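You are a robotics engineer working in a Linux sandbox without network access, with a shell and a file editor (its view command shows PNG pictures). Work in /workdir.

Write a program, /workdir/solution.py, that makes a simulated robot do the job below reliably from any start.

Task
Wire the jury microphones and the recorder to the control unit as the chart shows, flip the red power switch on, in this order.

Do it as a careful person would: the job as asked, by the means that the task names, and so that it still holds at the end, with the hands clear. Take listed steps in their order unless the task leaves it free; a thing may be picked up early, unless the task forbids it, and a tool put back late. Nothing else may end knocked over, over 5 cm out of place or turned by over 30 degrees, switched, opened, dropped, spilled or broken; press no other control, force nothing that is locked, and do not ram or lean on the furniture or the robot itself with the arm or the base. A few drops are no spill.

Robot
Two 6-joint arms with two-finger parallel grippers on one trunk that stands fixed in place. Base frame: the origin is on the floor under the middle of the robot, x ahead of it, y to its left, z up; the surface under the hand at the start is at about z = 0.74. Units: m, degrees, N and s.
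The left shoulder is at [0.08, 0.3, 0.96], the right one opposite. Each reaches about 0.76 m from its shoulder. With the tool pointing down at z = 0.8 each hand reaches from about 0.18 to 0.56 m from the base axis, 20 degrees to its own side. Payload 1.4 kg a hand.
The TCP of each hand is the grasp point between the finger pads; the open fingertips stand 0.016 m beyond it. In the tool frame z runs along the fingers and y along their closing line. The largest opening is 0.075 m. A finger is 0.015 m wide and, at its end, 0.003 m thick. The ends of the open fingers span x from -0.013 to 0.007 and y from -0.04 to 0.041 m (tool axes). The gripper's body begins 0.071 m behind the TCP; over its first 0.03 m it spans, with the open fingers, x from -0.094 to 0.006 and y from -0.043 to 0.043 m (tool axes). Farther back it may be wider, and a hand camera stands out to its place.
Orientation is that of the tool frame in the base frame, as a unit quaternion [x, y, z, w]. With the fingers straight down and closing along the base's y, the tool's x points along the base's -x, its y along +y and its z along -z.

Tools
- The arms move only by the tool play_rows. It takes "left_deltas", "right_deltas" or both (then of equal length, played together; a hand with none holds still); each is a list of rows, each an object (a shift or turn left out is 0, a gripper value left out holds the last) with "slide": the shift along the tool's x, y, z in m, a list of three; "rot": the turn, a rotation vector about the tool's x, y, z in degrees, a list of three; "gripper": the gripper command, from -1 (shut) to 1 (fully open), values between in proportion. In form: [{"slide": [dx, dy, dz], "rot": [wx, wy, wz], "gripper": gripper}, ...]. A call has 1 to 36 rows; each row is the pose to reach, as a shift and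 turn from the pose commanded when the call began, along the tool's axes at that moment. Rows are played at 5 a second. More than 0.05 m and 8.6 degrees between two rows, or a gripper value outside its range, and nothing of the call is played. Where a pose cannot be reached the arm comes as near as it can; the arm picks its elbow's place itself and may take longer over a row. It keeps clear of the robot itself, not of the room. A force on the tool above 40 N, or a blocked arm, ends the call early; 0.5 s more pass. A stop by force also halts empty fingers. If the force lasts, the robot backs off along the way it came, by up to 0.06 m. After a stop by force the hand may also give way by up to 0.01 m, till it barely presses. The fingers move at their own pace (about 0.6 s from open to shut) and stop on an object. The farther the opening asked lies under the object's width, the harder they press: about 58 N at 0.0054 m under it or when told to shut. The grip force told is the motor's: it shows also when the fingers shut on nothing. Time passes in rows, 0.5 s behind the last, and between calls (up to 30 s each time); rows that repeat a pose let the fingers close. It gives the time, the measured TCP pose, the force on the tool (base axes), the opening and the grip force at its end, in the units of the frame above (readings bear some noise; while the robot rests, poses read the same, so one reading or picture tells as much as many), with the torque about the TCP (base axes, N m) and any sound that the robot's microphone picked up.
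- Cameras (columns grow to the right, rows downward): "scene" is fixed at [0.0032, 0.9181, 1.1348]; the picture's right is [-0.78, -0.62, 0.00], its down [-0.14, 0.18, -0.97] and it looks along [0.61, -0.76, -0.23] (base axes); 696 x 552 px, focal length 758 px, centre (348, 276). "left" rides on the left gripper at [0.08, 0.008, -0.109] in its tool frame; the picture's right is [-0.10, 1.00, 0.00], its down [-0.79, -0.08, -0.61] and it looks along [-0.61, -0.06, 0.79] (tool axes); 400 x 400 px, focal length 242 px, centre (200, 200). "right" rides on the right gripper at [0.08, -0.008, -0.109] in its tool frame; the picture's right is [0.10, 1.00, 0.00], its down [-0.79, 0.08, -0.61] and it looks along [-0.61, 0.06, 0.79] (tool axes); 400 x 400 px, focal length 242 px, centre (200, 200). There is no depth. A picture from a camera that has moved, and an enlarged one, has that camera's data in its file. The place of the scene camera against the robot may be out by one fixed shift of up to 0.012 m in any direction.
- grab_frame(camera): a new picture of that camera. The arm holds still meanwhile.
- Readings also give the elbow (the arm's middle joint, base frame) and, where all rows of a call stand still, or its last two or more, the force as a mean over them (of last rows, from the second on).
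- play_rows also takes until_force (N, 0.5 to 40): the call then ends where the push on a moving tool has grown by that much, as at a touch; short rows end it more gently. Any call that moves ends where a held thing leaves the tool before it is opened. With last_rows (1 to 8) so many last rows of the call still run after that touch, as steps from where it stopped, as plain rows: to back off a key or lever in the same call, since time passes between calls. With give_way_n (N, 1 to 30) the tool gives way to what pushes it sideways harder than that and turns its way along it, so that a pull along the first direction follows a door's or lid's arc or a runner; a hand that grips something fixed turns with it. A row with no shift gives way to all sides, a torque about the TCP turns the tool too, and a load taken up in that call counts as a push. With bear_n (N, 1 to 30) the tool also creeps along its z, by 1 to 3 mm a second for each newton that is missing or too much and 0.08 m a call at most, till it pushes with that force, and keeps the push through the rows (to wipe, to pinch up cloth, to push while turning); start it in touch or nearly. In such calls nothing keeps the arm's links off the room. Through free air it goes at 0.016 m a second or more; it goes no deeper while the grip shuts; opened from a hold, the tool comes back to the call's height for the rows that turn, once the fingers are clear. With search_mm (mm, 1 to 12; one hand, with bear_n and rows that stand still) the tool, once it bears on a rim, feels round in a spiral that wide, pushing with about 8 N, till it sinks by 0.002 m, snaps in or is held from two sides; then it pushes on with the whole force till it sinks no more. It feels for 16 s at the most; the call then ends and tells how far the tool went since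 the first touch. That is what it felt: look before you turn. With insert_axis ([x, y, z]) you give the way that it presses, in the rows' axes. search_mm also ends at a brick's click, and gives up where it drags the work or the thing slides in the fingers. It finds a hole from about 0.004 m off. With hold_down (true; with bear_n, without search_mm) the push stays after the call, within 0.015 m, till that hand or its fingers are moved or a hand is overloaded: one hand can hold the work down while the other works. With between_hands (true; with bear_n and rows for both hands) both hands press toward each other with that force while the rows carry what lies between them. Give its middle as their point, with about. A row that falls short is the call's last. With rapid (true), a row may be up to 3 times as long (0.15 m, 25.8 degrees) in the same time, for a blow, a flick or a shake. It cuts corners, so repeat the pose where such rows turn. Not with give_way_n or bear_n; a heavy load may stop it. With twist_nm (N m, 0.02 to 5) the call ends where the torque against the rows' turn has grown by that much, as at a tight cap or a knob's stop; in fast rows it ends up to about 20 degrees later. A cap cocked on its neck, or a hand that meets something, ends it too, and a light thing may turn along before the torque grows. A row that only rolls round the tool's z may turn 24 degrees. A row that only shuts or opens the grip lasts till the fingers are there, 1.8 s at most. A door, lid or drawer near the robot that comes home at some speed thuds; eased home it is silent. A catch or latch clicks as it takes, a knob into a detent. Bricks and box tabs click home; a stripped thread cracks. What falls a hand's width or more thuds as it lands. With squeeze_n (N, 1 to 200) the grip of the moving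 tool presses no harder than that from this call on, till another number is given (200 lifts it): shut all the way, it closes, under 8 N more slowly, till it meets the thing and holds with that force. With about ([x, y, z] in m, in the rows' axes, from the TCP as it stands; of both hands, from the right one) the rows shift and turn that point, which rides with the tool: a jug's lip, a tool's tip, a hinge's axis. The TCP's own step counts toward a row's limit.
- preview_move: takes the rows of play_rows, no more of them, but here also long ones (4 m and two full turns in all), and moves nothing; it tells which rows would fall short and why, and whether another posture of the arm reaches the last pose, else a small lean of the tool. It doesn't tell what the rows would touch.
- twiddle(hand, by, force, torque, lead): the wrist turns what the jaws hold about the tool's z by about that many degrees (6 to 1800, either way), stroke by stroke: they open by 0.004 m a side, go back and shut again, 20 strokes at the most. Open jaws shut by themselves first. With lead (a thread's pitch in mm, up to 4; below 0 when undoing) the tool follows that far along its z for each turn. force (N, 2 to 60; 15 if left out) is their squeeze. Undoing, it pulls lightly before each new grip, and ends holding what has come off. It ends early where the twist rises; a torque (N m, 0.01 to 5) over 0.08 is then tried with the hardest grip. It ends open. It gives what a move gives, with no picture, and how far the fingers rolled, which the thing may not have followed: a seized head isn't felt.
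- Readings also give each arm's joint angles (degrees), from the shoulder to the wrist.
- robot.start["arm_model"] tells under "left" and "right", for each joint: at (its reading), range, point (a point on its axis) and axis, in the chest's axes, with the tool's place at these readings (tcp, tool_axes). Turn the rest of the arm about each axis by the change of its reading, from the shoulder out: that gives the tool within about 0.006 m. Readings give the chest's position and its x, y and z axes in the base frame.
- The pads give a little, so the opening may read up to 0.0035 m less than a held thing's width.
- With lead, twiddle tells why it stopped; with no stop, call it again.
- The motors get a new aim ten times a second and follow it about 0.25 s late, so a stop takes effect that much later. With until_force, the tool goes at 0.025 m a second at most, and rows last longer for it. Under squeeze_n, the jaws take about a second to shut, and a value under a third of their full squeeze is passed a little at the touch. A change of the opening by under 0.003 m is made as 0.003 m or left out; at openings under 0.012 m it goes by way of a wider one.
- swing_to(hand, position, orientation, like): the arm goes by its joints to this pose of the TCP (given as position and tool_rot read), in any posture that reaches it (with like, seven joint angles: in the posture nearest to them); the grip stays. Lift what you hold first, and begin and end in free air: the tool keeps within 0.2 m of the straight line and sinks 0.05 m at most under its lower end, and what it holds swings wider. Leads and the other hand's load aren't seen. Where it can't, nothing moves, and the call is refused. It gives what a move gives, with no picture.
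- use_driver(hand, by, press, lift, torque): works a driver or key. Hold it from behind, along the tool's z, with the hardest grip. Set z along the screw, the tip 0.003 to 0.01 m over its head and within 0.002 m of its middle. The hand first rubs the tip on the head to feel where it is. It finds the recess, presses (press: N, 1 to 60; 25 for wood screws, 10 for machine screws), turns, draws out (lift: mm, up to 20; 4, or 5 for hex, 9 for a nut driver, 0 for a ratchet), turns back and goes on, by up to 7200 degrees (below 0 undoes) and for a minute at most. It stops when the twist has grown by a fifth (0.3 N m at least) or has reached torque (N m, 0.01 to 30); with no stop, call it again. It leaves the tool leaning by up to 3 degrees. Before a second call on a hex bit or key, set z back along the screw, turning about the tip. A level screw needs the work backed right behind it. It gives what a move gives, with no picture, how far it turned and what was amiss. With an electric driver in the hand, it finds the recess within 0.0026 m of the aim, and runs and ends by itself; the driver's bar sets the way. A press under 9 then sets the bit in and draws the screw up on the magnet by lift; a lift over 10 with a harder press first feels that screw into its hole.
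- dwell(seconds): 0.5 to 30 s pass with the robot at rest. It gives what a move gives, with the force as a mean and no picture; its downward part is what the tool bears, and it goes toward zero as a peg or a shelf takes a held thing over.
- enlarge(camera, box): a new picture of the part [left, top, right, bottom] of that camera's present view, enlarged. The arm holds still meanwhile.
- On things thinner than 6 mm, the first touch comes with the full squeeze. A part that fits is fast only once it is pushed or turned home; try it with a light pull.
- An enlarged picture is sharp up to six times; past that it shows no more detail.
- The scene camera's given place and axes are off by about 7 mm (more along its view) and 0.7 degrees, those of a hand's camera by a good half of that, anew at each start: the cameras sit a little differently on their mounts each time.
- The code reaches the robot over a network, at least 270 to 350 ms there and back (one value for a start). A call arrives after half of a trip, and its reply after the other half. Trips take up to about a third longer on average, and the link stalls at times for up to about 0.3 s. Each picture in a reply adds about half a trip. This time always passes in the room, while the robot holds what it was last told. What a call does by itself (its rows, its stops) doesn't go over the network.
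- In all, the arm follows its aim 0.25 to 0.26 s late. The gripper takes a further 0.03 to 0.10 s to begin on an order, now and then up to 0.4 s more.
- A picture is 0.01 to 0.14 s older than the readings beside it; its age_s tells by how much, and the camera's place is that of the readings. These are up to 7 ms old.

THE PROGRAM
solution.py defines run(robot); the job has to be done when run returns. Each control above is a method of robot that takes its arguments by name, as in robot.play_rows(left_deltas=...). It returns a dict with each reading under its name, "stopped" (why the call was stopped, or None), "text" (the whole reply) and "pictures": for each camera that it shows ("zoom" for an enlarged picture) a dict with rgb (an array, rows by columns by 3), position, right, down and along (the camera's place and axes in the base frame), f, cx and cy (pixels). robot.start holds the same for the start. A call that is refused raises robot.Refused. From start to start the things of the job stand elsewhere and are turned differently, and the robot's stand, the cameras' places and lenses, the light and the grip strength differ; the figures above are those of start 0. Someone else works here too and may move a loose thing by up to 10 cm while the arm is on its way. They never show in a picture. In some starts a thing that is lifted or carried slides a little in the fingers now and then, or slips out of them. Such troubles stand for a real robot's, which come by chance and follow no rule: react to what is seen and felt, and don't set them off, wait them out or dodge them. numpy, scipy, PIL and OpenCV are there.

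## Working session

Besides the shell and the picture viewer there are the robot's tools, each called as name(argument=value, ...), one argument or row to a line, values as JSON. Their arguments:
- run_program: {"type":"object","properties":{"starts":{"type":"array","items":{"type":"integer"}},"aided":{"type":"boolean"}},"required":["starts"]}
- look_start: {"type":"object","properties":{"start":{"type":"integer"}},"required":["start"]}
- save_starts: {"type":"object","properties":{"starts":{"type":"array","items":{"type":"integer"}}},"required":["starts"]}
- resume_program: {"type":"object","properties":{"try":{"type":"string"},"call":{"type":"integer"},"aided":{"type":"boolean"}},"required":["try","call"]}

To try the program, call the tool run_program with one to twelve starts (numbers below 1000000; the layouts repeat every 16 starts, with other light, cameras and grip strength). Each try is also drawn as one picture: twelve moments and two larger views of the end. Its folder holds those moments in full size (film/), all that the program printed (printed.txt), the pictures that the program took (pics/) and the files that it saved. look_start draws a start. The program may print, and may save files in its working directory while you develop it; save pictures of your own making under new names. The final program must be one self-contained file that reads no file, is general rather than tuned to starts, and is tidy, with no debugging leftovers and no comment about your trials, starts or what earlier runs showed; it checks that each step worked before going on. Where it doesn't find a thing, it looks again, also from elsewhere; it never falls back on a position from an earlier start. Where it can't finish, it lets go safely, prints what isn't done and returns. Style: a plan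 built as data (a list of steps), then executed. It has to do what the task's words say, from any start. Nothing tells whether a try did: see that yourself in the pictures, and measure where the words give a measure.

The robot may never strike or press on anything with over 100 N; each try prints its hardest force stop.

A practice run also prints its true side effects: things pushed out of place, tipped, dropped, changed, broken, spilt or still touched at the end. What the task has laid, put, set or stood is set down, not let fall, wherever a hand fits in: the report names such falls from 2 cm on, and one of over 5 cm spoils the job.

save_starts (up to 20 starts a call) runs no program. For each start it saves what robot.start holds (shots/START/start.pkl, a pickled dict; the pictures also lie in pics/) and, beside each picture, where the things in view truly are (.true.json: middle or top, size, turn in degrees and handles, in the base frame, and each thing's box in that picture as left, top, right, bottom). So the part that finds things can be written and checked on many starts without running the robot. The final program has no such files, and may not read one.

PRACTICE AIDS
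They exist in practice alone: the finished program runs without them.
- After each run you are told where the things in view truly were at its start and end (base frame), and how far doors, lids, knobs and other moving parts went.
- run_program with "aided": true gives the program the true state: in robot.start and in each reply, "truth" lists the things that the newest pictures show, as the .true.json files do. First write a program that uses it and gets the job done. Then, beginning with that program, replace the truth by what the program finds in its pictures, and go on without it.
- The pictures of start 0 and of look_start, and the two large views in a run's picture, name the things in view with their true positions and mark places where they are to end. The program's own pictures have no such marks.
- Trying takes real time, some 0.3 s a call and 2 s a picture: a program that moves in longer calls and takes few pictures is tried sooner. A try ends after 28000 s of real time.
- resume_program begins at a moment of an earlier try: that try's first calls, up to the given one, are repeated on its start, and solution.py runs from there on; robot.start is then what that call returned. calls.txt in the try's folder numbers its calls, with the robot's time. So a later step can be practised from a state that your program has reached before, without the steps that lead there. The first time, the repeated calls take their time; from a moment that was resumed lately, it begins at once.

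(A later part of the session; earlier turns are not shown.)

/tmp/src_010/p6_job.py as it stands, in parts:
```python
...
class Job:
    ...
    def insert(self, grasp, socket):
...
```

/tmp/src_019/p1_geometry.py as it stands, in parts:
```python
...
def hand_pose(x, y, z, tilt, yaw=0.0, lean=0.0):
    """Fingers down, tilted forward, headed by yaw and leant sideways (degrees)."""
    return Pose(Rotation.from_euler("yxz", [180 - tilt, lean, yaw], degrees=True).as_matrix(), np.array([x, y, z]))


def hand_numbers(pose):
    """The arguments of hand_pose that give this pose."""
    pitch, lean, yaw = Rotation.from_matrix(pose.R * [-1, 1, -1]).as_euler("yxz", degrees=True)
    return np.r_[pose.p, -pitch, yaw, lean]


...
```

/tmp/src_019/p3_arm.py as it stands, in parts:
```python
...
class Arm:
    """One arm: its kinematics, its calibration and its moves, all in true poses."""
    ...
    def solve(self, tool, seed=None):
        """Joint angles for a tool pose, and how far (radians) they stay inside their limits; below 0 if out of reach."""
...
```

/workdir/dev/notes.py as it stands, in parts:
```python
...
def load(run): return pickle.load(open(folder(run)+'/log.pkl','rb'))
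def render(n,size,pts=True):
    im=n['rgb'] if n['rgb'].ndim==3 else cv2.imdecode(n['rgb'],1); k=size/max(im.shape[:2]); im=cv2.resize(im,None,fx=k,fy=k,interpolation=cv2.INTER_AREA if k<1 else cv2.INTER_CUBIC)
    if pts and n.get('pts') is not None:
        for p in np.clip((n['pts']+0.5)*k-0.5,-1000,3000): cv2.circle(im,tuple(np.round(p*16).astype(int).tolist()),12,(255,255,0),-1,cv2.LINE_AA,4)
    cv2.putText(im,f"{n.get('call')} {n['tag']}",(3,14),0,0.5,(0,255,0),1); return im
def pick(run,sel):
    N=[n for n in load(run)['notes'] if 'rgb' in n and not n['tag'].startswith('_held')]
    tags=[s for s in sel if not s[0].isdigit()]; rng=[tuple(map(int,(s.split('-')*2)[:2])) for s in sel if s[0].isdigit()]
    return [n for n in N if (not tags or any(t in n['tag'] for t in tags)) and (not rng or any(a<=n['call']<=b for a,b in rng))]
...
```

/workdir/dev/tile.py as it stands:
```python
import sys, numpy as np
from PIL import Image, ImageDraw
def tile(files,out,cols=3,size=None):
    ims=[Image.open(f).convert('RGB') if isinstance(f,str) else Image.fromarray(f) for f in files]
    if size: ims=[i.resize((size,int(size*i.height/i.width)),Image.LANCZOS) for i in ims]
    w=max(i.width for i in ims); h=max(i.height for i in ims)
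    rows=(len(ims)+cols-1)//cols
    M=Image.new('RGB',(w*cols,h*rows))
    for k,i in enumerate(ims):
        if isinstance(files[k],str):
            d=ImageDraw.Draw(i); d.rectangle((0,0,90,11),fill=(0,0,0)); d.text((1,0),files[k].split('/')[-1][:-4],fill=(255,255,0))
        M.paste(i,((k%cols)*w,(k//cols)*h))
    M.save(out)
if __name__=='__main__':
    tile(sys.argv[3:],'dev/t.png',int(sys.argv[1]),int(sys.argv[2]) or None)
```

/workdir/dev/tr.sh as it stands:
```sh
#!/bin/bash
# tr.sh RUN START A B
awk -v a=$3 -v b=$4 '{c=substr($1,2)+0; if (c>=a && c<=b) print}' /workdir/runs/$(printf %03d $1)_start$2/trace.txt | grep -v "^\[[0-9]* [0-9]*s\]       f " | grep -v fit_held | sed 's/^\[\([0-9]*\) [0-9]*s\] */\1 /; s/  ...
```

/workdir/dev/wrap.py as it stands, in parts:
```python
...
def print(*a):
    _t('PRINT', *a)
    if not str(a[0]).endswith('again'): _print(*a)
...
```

```bash
cd /workdir && dev/tr.sh 20 28 150 404 150 | grep -v "observe\|held\|strain\|mouth None"; python dev/notes.py 20:28 3 420 map _plug grips 159-165 181-200 224-228 261 279; python - <<'E'
import sys; sys.path.insert(0,'dev')
from notes import *
D=load('20:28'); print(D['log'][100][2].get('left_joint angles'),D['log'][101][2].get('left_joint angles'),D['log'][100][2].get('left_position'))
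E
```

```text
159 pairs [['374,-30/80 1.00', '428,-39/79 1.00'], ['491,84/-94 1.00', '438,86/-92 1.00'], ['499,-98/117 1.00', '451,-122/117 0.99']]
159 plug_in [('microphone 3', 'IN')]
159 grasp right [493. -87. 759. 30. -63. 0.] gap 31 plug yaw 117 
161 measure_plug 0.99 [492.5 -85.8 739.6] [ 2.4 6.3 115.8] d [-1.3 -1.3 -5.3] [-2.3 7.4 -1.8] gap 50.4
161 grasp right [494. -88. 759. 30. -64. 0.] gap 31 plug yaw 116 
163 measure_plug 0.87 [489.3 -86. 741. ] [ 3. 12.6 115.7] d [1. 3. 1.4] [ 0.5 6.3 -0.4] gap 30.5
167 set_down []
170 !! ['right hand out of reach, approached as far as the arm can: row 3 (row 3: joint 6 at its end (1 is at the shoulder); short by 0.003 m and 3.0 
170 PRINT microphone 2 OUT to microphone 3 IN: the right arm was stopped on its way; trying again
170 let_go []
174 !! ['right hand out of reach, approached as far as the arm can: row 8 (row 8: joint 6 at its end (1 is at the shoulder); short by 0.012 m and 1.0 
181 pairs [['428,-38/80 1.00', '374,-29/80 1.00'], ['439,88/-92 1.00', '492,87/-93 0.99'], ['444,-122/110 0.71', '453,-108/129 0.71']]
181 plug_in [('microphone 3', 'IN')]
181 grasp right [446. -98. 759. 30. -51. 0.] gap 31 plug yaw 129 
184 measure_plug 0.65 [ 431.5 -100. 750.6] [ -7.3 2.9 128.5] d [-0.6 0.5 3.5] [-3.4 3. -0.2] gap 50.4
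184 grasp right [ 432. -103. 763. 30. -52. 7.] gap 27 plug yaw 128 
186 measure_plug 0.54 [421.2 -96.5 757.1] [-24.2 5.4 140.9] d [8.8 5. 7.6] [-17.7 1. 12.6] gap 27.6
186 PRINT microphone 2 OUT to microphone 3 IN: the plug has moved; trying again
186 let_go []
194 pairs [['428,-38/79 1.00', '374,-30/80 1.00'], ['438,88/-93 1.00', '492,86/-94 0.99'], ['445,-122/110 0.73', '453,-108/130 0.70']]
194 plug_in [('microphone 3', 'IN')]
194 tug []
197 measure_plug 0.69 [431.1 -94.2 753.9] [ 5.8 -4.6 129.8] d [-2.8 1.2 6.3] [ 8.1 -3.1 -0.3] gap 49.9
197 grips [7.4 2.9 0.8 1. 1.2 1.4 1.6 1.8 2. 2.2 2.4 2.6 2.8 3. 3.6]
197 pull [ 472. -143. 757. 8. -51. 0.] [-88. -48. 0.]
202 PRINT microphone 2 OUT to microphone 3 IN: the fingers missed the cable; trying again
202 let_go []
224 pairs [['373,-28/80 1.00', '427,-38/80 1.00'], ['440,88/-91 1.00', '493,86/-92 1.00'], ['438,-121/113 0.75', '450,-103/116 0.65']]
224 plug_in [('microphone 3', 'IN')]
224 grasp right [447. -96. 759. 15. -64. 0.] gap 31 plug yaw 116 
227 measure_plug 0.77 [438.1 -91.2 750.6] [ 0.1 -10.5 117.6] d [0.5 0.7 2.3] [-1.5 -2. 1.2] gap 49.9
227 grasp right [443. -97. 760. 15. -77. 0.] gap 35 plug yaw 118 
229 measure_plug 0.62 [437.4 -92.2 751.2] [ -0.2 -9.8 117.2] d [-0.5 1. 0.7] [-0.3 0.7 -0.3] gap 35.0
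233 set_down []
236 !! ['right hand out of reach, approached as far as the arm can: row 1 (row 1: joint 6 at its end (1 is at the shoulder); short by 0.002 m and 4.0 
236 PRINT microphone 2 OUT to microphone 3 IN: the right arm was stopped on its way; trying again
236 let_go []
261 pairs [['426,-37/74 1.00', '373,-30/81 1.00'], ['440,89/-91 1.00', '493,86/-92 1.00'], ['431,-127/115 0.78', '445,-117/116 0.70']]
261 plug_in [('microphone 2', 'OUT')]
261 grasp right [ 423. -118. 761. 30. -65. 9.] gap 27 plug yaw 115 
264 measure_plug 0.97 [ 421.1 -115.5 738.9] [ 4.8 3.5 113.8] d [-0.8 -0.4 -5.1] [ 2.7 5.4 -1.2] gap 49.9
264 grasp right [ 424. -132. 760. -0. 94. -9.] gap 29 plug yaw 114 
267 measure_plug 0.95 [ 420.2 -115.4 745.5] [ 0.5 -0.2 113.7] d [0. 1.4 6.5] [-4.4 -3.7 0.2] gap 28.8
272 PRINT microphone 2 OUT to microphone 3 IN: the fingers closed to 0.0 mm; trying again
272 let_go []
279 pairs [['375,-30/80 1.00', '427,-39/74 1.00'], ['492,87/-93 1.00', '439,89/-91 0.99'], ['445,-124/109 0.97', '466,-96/99 0.93']]
279 plug_in [('microphone 2', 'OUT')]
279 grasp right [ 446. -136. 761. 30. 89. 6.] gap 32 plug yaw 109 
282 measure_plug 1.00 [ 437. -108.7 744.3] [ 0.2 0.3 107.3] d [ 0.3 -0.4 -1.3] [-6.3 1.9 -1.7] gap 50.4
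282 grasp right [ 438. -135. 761. 30. 87. -9.] gap 32 plug yaw 107 
284 measure_plug 1.00 [ 435.7 -109.4 746.7] [ 0.2 0.2 107. ] d [-0.3 1.5 2.4] [ 0. -0.1 -0.3] gap 32.4
288 line_up [('microphone 2', 'OUT')]
315 let_go []
322 PRINT microphone 2 OUT to microphone 3 IN: the socket isn't where it was; trying again
322 let_go []
329 pairs [['378,-32/79 1.00', '430,-41/74 1.00'], ['469,-98/100 1.00', '438,-178/29 1.00'], ['438,88/-93 1.00', '492,85/-93 0.99']]
329 plug_in [('microphone 2', 'OUT')]
329 tug []
332 measure_plug 1.00 [467.9 -85.8 744.2] [-0.3 -0.4 98.7] d [ 0.4 -0.7 -0.7] [-6.4 0.7 -1.4] gap 49.9
332 grips [0.4 0.6 0.8 1. 1.2 1.4 1.6 1.8 2. 2.2 2.4 2.6 2.8 3. ]
332 pull [ 483. -149. 757. 8. -64. 0.] [-96. -28. 0.]
344 PRINT microphone 2 OUT to microphone 3 IN: the cable is caught; trying again
344 let_go []
352 pairs [['378,-32/79 1.00', '430,-41/74 1.00'], ['439,89/-92 1.00', '492,87/-93 1.00'], ['419,-190/44 0.94', '429,-110/95 0.87']]
352 plug_in [('microphone 2', 'OUT')]
352 grasp right [ 431. -122. 761. 30. 85. 8.] gap 30 plug yaw 95 
355 measure_plug 1.00 [426.8 -98.7 743.6] [ 0.4 1.6 93.6] d [ 0.3 -0.9 -0.8] [-7.6 2.4 -1.6] gap 50.2
355 grasp right [ 426. -126. 762. 30. 84. 0.] gap 34 plug yaw 94 
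357 measure_plug 0.94 [425.5 -97.1 746.5] [ 0.5 -1.3 94. ] d [1.7 1.3 2.9] [ 0. -2.8 0.4] gap 33.1
361 line_up [('microphone 2', 'OUT')]
387 let_go []
397 PRINT microphone 2 OUT to microphone 3 IN: the socket isn't where it was; trying again
397 let_go []
404 pairs [['377,-35/79 1.00', '429,-44/73 1.00'], ['492,87/-94 0.99', '439,89/-94 0.99'], ['414,-200/40 0.97', '436,-149/2 0.74']]
404 plug_in [('microphone 3', 'IN')]
404 grasp right [ 404. -206. 759. 30. 30. 0.] gap 30 plug yaw 40 
[-0.9, 35.0, 0.0, 125.7, -26.9, 99.5, 4.1] [-0.8, 34.9, 0.0, 125.9, -27.2, 99.4, 4.1] [0.5105, 0.331, 0.7683]
```

View /workdir/dev/t.png

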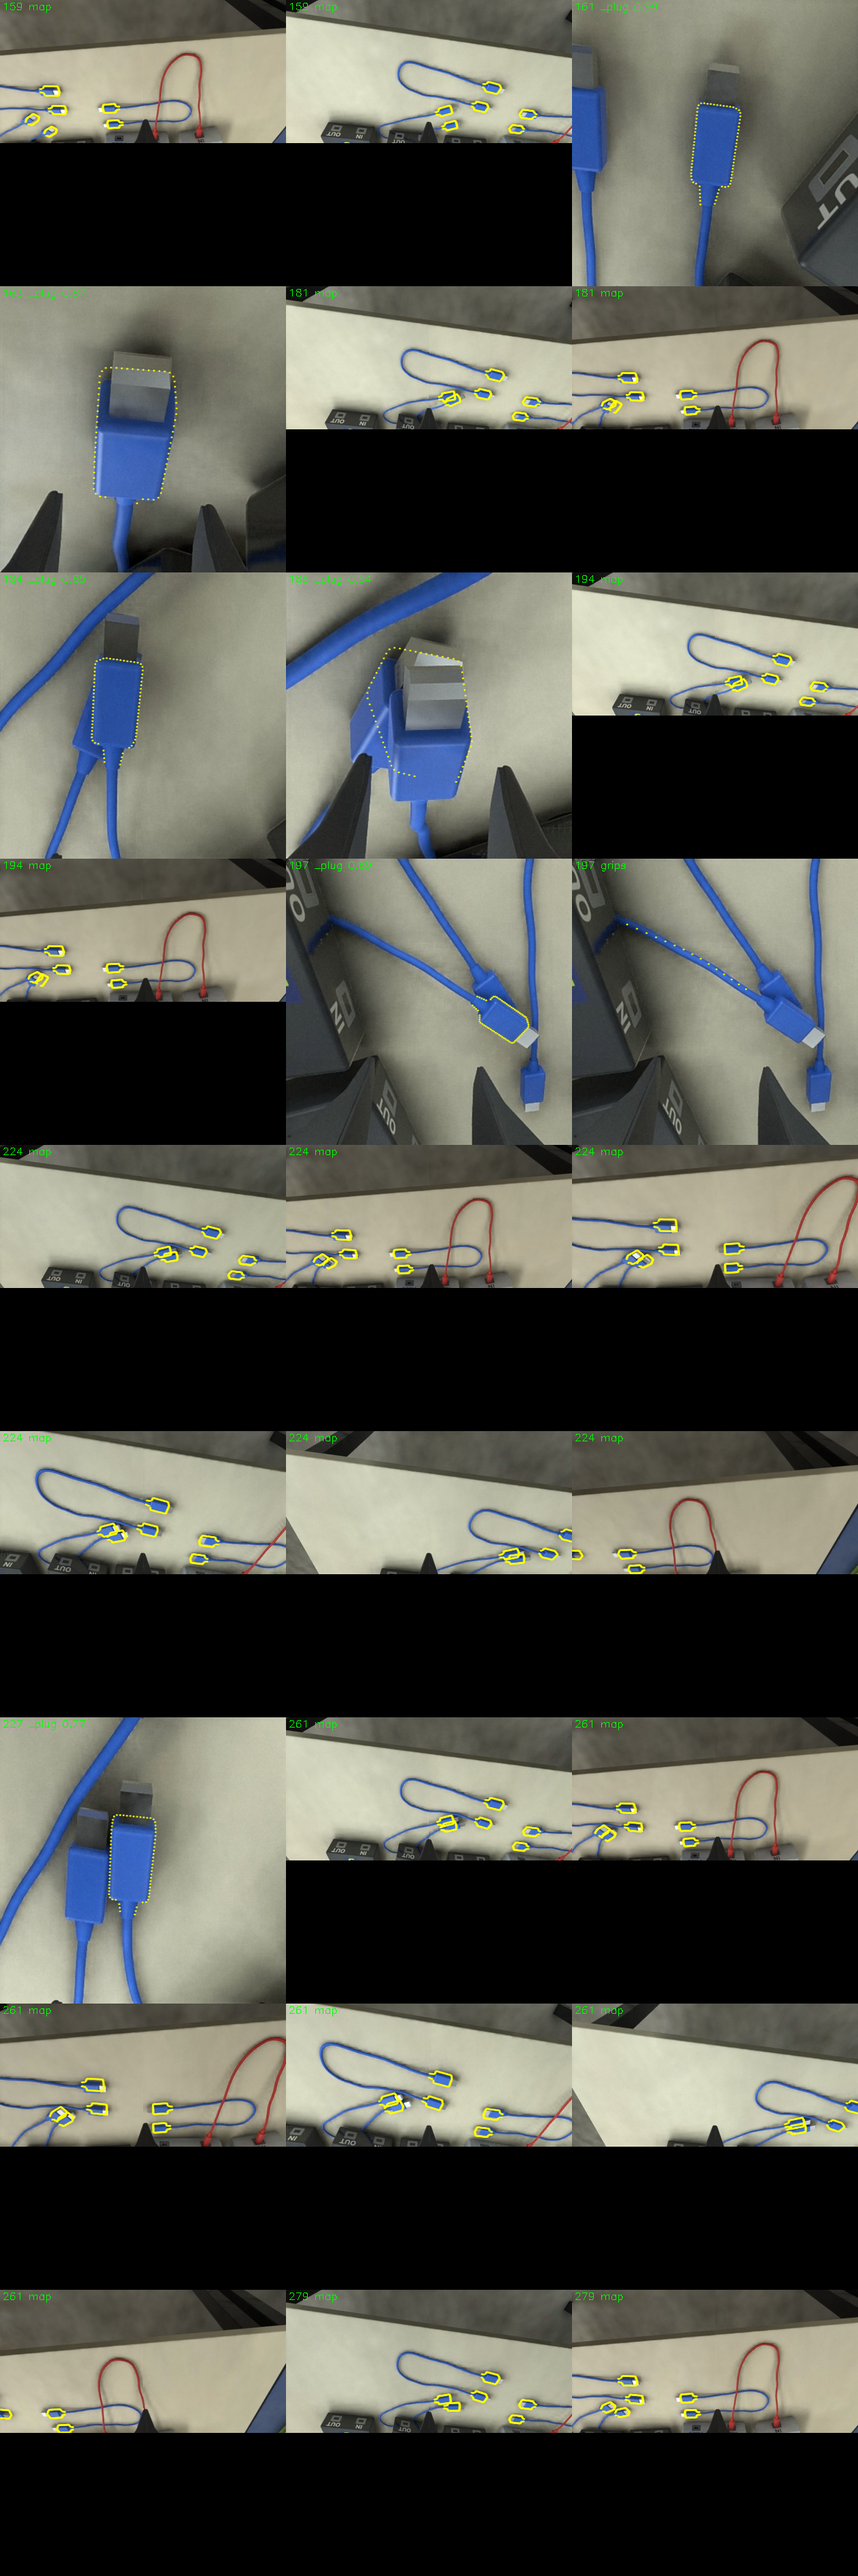

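```bash
cd /workdir && export OMP_NUM_THREADS=1 OPENBLAS_NUM_THREADS=1 && cat dev/lib.py && cat > dev/a.py <<'E'
from lib import *
from notes import load
class Rb: start=load('20:19')['start']
A={s:Arm(Rb,s) for s in ('left','right')}
L=A['left']; print(np.degrees(L.limits).tolist())
def q(arm,t):
    seed=arm.home.copy(); seed[-1]=np.radians(np.clip(hand_numbers(t)[4],-100,100)); j,m=arm.solve(t,seed); return np.round(np.degrees(j)),round(np.degrees(m))
for y in (0,-0.05,-0.1,-0.15,-0.2):
    for x in (0.44,0.51): print(x,y,[q(L,hand_pose(x,y,z,30,0)) for z in (0.775,0.85)])
for y in (0.1,0.0,-0.06,-0.12,-0.2):
  for tilt in (30,15,0):
    r=[h for h in range(-180,181,5) if q(L,hand_pose(0.47,y,0.76,tilt,h))[1]>6]; r2=[h for h in range(-180,181,5) if q(L,hand_pose(0.47,y,0.85,tilt,h))[1]>6]
    print('L y',y,'tilt',tilt,(min(r),max(r),len(r)) if r else None,(min(r2),max(r2),len(r2)) if r2 else None)
E
cd dev && python a.py
```

```text
import glob,pickle,sys,numpy as np
np.set_printoptions(suppress=True,linewidth=170,precision=2)
SRC=''.join(open(f).read() for f in sorted(glob.glob('/workdir/src/p*.py')))
exec(compile(SRC,'SRC','exec'),globals())
class FakeRobot:
    def __init__(s,n): s.start=pickle.load(open(f'/workdir/shots/{n}/start.pkl','rb'))
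def survey(n):
    L=pickle.load(open(glob.glob(f'/workdir/runs/00[67]_start{n}/log.pkl')[0],'rb'))['pics']
    r=FakeRobot(n); return r,L
def mkpic(p,arm,second=None):
    arm.joints=np.radians(p['q'])[arm.moving]; arm.gap=p.get('gap',0.075)
    pic=Picture(p,arm)
    if second is not None: pic.widen(second)
    return pic
[[-148.0, 173.0], [-88.0, 118.00000000000001], [2.0, 175.0], [-88.0, 88.0], [2.0, 178.0], [-118.00000000000001, 118.00000000000001]]
0.44 0 [(array([ 42.,  45.,  91.,  20., 109.,  38.]), 68), (array([ 42.,  38.,  85.,  34., 109.,  38.]), 54)]
0.51 0 [(array([ 37.,  57.,  70.,  29., 107.,  33.]), 59), (array([ 37.,  51.,  63.,  41., 107.,  33.]), 47)]
0.44 -0.05 [(array([ 46.,  53.,  77.,  29., 111.,  42.]), 59), (array([ 46.,  46.,  70.,  41., 111.,  42.]), 47)]
0.51 -0.05 [(array([ 41.,  66.,  52.,  39., 109.,  37.]), 49), (array([ 41.,  62.,  41.,  53., 109.,  37.]), 35)]
0.44 -0.1 [(array([ 50.,  63.,  58.,  39., 113.,  46.]), 49), (array([ 50.,  58.,  49.,  53., 113.,  46.]), 35)]
0.51 -0.1 [(array([ 45.,  74.,  36.,  47., 110.,  40.]), -57), (array([ 45.,  79.,  10.,  69., 111.,  41.]), -57)]
0.44 -0.15 [(array([ 53.,  87.,   9.,  65., 114.,  49.]), -57), (array([ 53.,  71.,  25.,  65., 114.,  49.]), -57)]
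0.51 -0.15 [(array([ 48.,  79.,  25.,  54., 112.,  44.]), -57), (array([ 48.,  80.,   9.,  70., 112.,  44.]), -57)]
0.44 -0.2 [(array([ 56.,  78.,  27.,  56., 115.,  52.]), -57), (array([ 56.,  72.,  25.,  65., 115.,  52.]), -57)]
0.51 -0.2 [(array([ 51.,  86.,  13.,  57., 113.,  46.]), -57), (array([ 51.,  80.,   9.,  70., 113.,  47.]), -57)]
L y 0.1 tilt 30 (-125, 75, 41) (-125, 75, 41)
L y 0.1 tilt 15 (-135, 80, 44) (-135, 80, 44)
L y 0.1 tilt 0 (-140, 90, 47) (-140, 90, 47)
L y 0.0 tilt 30 (-135, 60, 40) (-120, 50, 35)
L y 0.0 tilt 15 (-145, 70, 44) (-125, 55, 37)
L y 0.0 tilt 0 (-150, 75, 24) (-150, 75, 11)
L y -0.06 tilt 30 (-120, 35, 32) (-110, 25, 28)
L y -0.06 tilt 15 (-95, 10, 22) None
L y -0.06 tilt 0 (-155, 70, 3) None
L y -0.12 tilt 30 (-95, 0, 20) (-80, -10, 15)
L y -0.12 tilt 15 None None
L y -0.12 tilt 0 None None
L y -0.2 tilt 30 None None
L y -0.2 tilt 15 None None
L y -0.2 tilt 0 None None
```

```bash
cd /workdir && python - <<'E'
import sys; sys.path.insert(0,'dev')
from notes import *
N=[n for n in load('20:28')['notes'] if n['tag']=='map' and n['call'] in (159,329,352,404,458,503,642)]
import itertools
ims=[]
for c,g in itertools.groupby(N,key=lambda n:n['call']):
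    g=list(g)
    # right arm's picture: more blue on the left half
    def sc(n):
        im=cv2.imdecode(n['rgb'],1).astype(int); return ((im[...,2]-im[...,0]>50)).sum()
    n=max(g[:2],key=sc); im=render(n,1000,False); ims.append(im[im.shape[0]//3:,100:850])
ims+= [render(n,340,False) for n in pick('20:28',['obs','315-322'])][:0]
rows=[np.hstack(ims[i:i+2]) for i in range(0,6,2)]
cv2.imwrite('dev/t.png',np.vstack(rows)[...,::-1])
E
dev/tr.sh 20 28 284 400 150 | grep "strain\|observe \['m2\|'m2': " | cut -c1-120 | head -40
```

```text
337 strain 2.8 [ 466.1 -158.6 765.2] [177.9 9.8 115.8]
338 strain 3.8 [ 458.8 -161.7 765.8] [176.9 10.3 115.6]
339 strain 4.1 [ 449.3 -164.3 766.8] [176.6 10.4 115.5]
340 strain 4.3 [ 438.2 -167.7 767.8] [176.4 10.4 115.4]
341 strain 5.0 [ 430.8 -169.5 768.4] [175.6 10.5 115.2]
342 strain 6.2 [ 424.6 -171.8 769.6] [174.3 10.8 114.7]
377 strain 2.8 [ 449.4 -251.9 806.8] [177.9 30.3 168.5]
382 strain 3.0 [ 450.9 -169.8 822.1] [179.6 31.3 169.4]
383 strain 3.5 [ 452.7 -160.7 824.1] [-179.8 31.8 169.7]
384 strain 2.6 [ 457.2 -159.8 822.7] [-179.2 30.9 169.8]
```

View /workdir/dev/t.png

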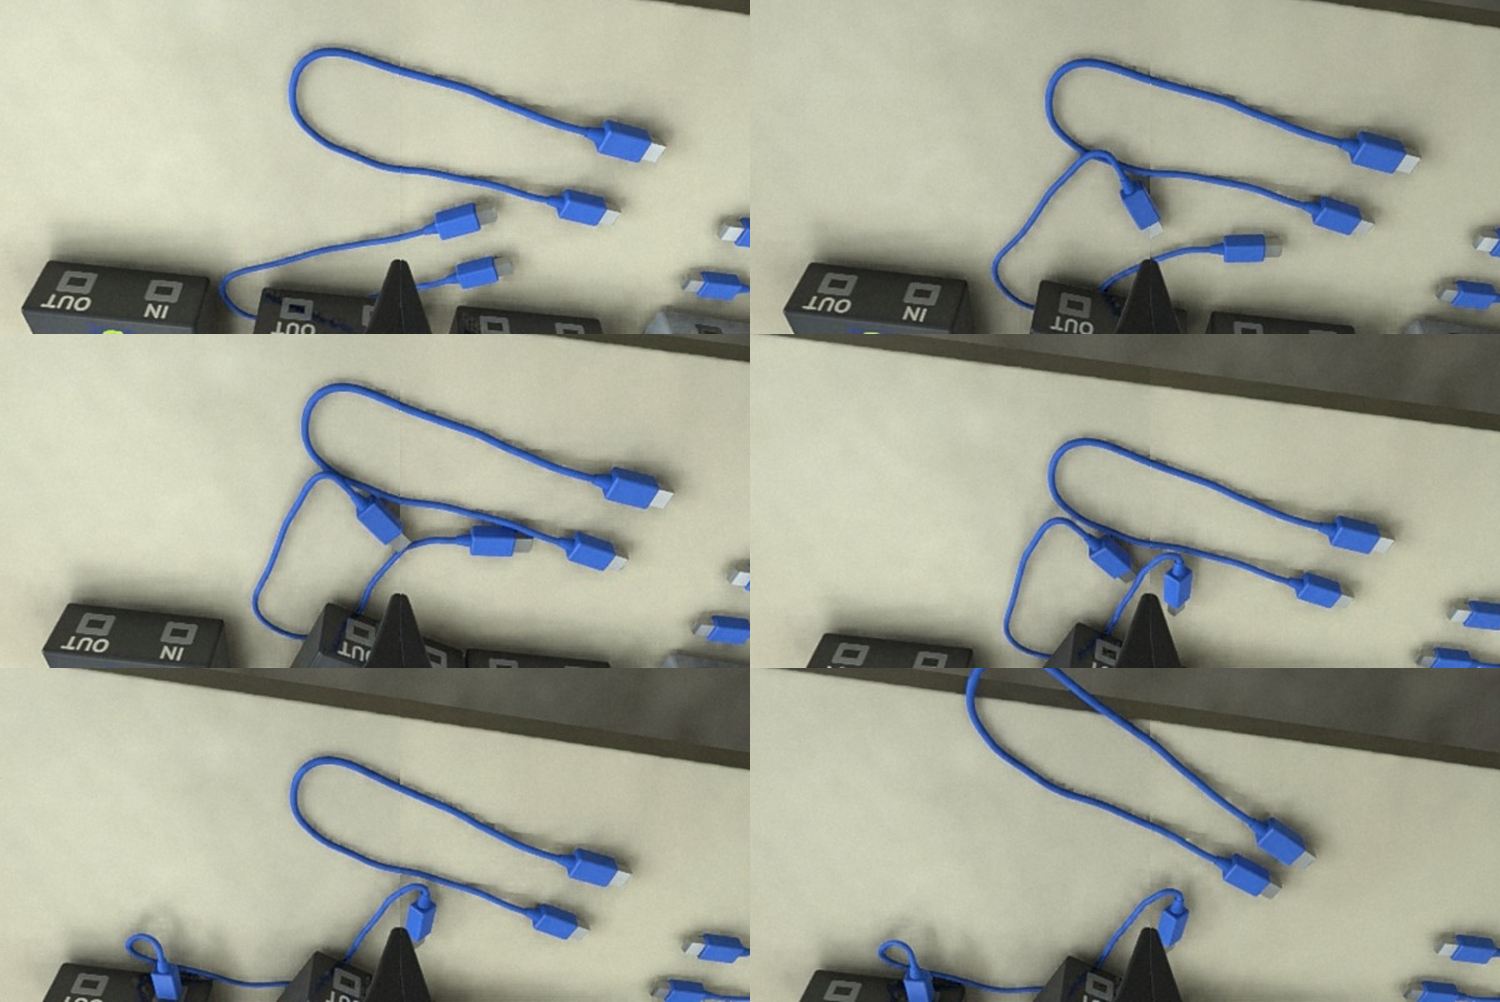

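```bash
cd /workdir && grep -c strain runs/020_start*/trace.txt runs/018_start*/trace.txt; dev/tr.sh 20 19 463 470 120;  dev/tr.sh 20 19 764 773 120; dev/tr.sh 20 19 868 880 120; python - <<'E'
import sys; sys.path.insert(0,'dev')
from notes import *
D=load('20:28')
for k in range(264,274):
    n,kw,o=D['log'][k]; print(k+1,n,o.get('right_position'),o.get('right_force'),o.get('right_finger_gap'))
for k in (723,724,725,726,727,728,737,738,739,740):
    n,kw,o=D['log'][k]; print(k+1,n,o.get('right_position'),o.get('right_force'),o.get('right_finger_gap'), o['stopped'])
tile([render(n,330) for n in pick('20:28',['_plug','264-267','725-741'])]+[render(n,330) for n in pick('20:28',['obs','295-300'])],'dev/t.png',4)
E
dev/tr.sh 20 28 720 742 140
```

```text
runs/020_start19/trace.txt:42
runs/020_start21/trace.txt:0
runs/020_start22/trace.txt:0
runs/020_start25/trace.txt:0
runs/020_start26/trace.txt:0
runs/020_start28/trace.txt:31
runs/018_start17/trace.txt:0
runs/018_start18/trace.txt:0
runs/018_start20/trace.txt:0
runs/018_start24/trace.txt:30
runs/018_start29/trace.txt:0
runs/018_start32/trace.txt:2
463 held 0.92 [441.3 -64.3 748.8] [ -0.2 1.3 -113.3] d [ 1. -0.1 -0. ] [-0.3 1.5 -0. ] gap 16.2
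463 set_down []
764 pairs [['366,34/-68 0.90', '366,34/-68 0.90']]
764 plug_in [('microphone 1', 'IN')]
764 tug []
766 measure_plug 0.51 [373.3 14.5 746.6] [ 0.5 5.2 -63.5] d [-1.2 1.9 2.6] [-3.5 -4.4 5.2] gap 49.7
766 grips [17.4 25.8 33.3 33.6 25.5 17.8 10.1 4. 3. 3.2 3.5]
766 pull [410. 13. 757. 8. -42. 0.] [ 7. -50. 0.]
773 PRINT control MICS to microphone 1 IN: the plug had to be drawn into the open; trying again
773 let_go []
868 pairs [['378,-5/-89 0.92', '378,-5/-89 0.92']]
868 plug_in [('control', 'MICS')]
868 tug []
871 measure_plug 0.51 [376.1 -23.2 745.7] [ -3.2 3.7 -83.2] d [ 1.4 3.4 -1.4] [-6.7 1.9 6.2] gap 50.4
871 grips [ 2.6 1.8 2. 2.2 2.4 3.1 7.5 12.3 16. 16.9]
871 pull [310. 17. 757. 8. -34. 0.] [30. 69. 0.]
879 PRINT control MICS to microphone 1 IN: the plug had to be drawn into the open; trying again
879 let_go []
265 play_rows [0.4298, -0.1136, 0.8115] [-0.8, 0.6, 1.8] 0.0288
266 play_rows [0.4327, -0.1131, 0.7877] [-3.5, -1.2, 1.6] 0.0288
267 enlarge None None None
268 play_rows [0.4346, -0.1138, 0.7687] [-3.7, -1.7, 3.5] 0.0288
269 play_rows [0.4345, -0.1142, 0.7675] [-2.4, 0.5, 10.3] 0.0288
270 play_rows [0.4374, -0.1139, 0.7697] [-1.6, 0.8, 12.4] 0.0
271 play_rows [0.4308, -0.1156, 0.7675] [-6.1, -1.4, 12.4] 0.0269
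272 play_rows [0.4145, -0.1159, 0.843] [0.4, -0.2, -1.8] 0.0269
273 play_rows [0.2791, -0.1641, 1.0066] [1.8, 1.3, 1.9] 0.0
274 enlarge None None None
724 enlarge None None None None
725 enlarge None None None None
726 play_rows [0.3124, -0.352, 0.9558] [-1.4, 0.6, -1.5] 0.0 None
727 play_rows [0.4907, -0.2341, 0.8418] [-1.9, -0.8, 1.8] 0.0504 None
728 enlarge None None None None
729 play_rows [0.4523, -0.2532, 0.8228] [-2.0, -0.2, 2.6] 0.0274 stopped in row 10 (right hand): the force on the tool passed its limit at 57 N (the readings are from after the stop); the commanded pose is now the measured one
738 play_rows [0.3124, -0.3535, 0.9558] [1.7, -0.5, 1.3] 0.0 None
739 play_rows [0.4986, -0.234, 0.8417] [0.6, -0.1, 0.3] 0.0499 None
740 enlarge None None None None
741 play_rows [0.4553, -0.22, 0.819] [0.3, 0.8, 5.8] 0.0307 stopped in row 8 (right hand): the force on the tool passed its limit at 50 N (the readings are from after the stop); the commanded pose is now the measured one
725 pairs [['361,-84/61 1.00', '390,-100/65 1.00'], ['439,88/-91 0.99', '492,86/-93 0.99'], ['449,-250/-6 0.89', '518,-345/-3 1.00']]
725 plug_in [('microphone 2', 'OUT')]
725 grasp right [ 437. -251. 762. 30. -6. 9.] gap 31 plug yaw -6 
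728 measure_plug 0.55 [ 462.4 -251.2 752.6] [18.2 -3.3 -6.7] d [-1.9 -0.2 1.3] [12.9 3.2 -0.5] gap 50.4
728 grasp right [ 435. -253. 766. 30. -7. 18.] gap 27 plug yaw -7 
729 !! ['stopped in row 10 (right hand): the force on the tool passed its limit at 57 N (the readings are from after the stop); the commande
729 PRINT microphone 2 OUT to microphone 3 IN: the right arm was stopped on its way; trying again
729 let_go []
737 pairs [['361,-85/60 1.00', '390,-102/64 1.00'], ['439,88/-92 1.00', '493,86/-94 0.99'], ['456,-253/-3 0.87', '518,-345/-3 1.00']]
737 plug_in [('microphone 2', 'OUT')]
737 grasp right [ 444. -252. 762. 30. -3. 0.] gap 31 plug yaw -3 
740 measure_plug 0.60 [ 469.6 -249.8 752.9] [-14.1 -5.5 -3.7] d [-1.5 -0.5 1.6] [-16.8 1.2 -1.1] gap 49.9
740 grasp right [ 443. -247. 764. 30. -4. -5.] gap 31 plug yaw -4 
741 !! ['stopped in row 8 (right hand): the force on the tool passed its limit at 50 N (the readings are from after the stop); the commanded
741 PRINT microphone 2 OUT to microphone 3 IN: the right arm was stopped on its way; trying again
741 let_go []
742 PRINT Could not join microphone 2 OUT to microphone 3 IN: too many tries
742 PRINT Not done: join microphone 2 OUT to microphone 3 IN; join microphone 1 OUT to microphone 2 IN; join control MICS to microphone 1 IN
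742 let_go []
```

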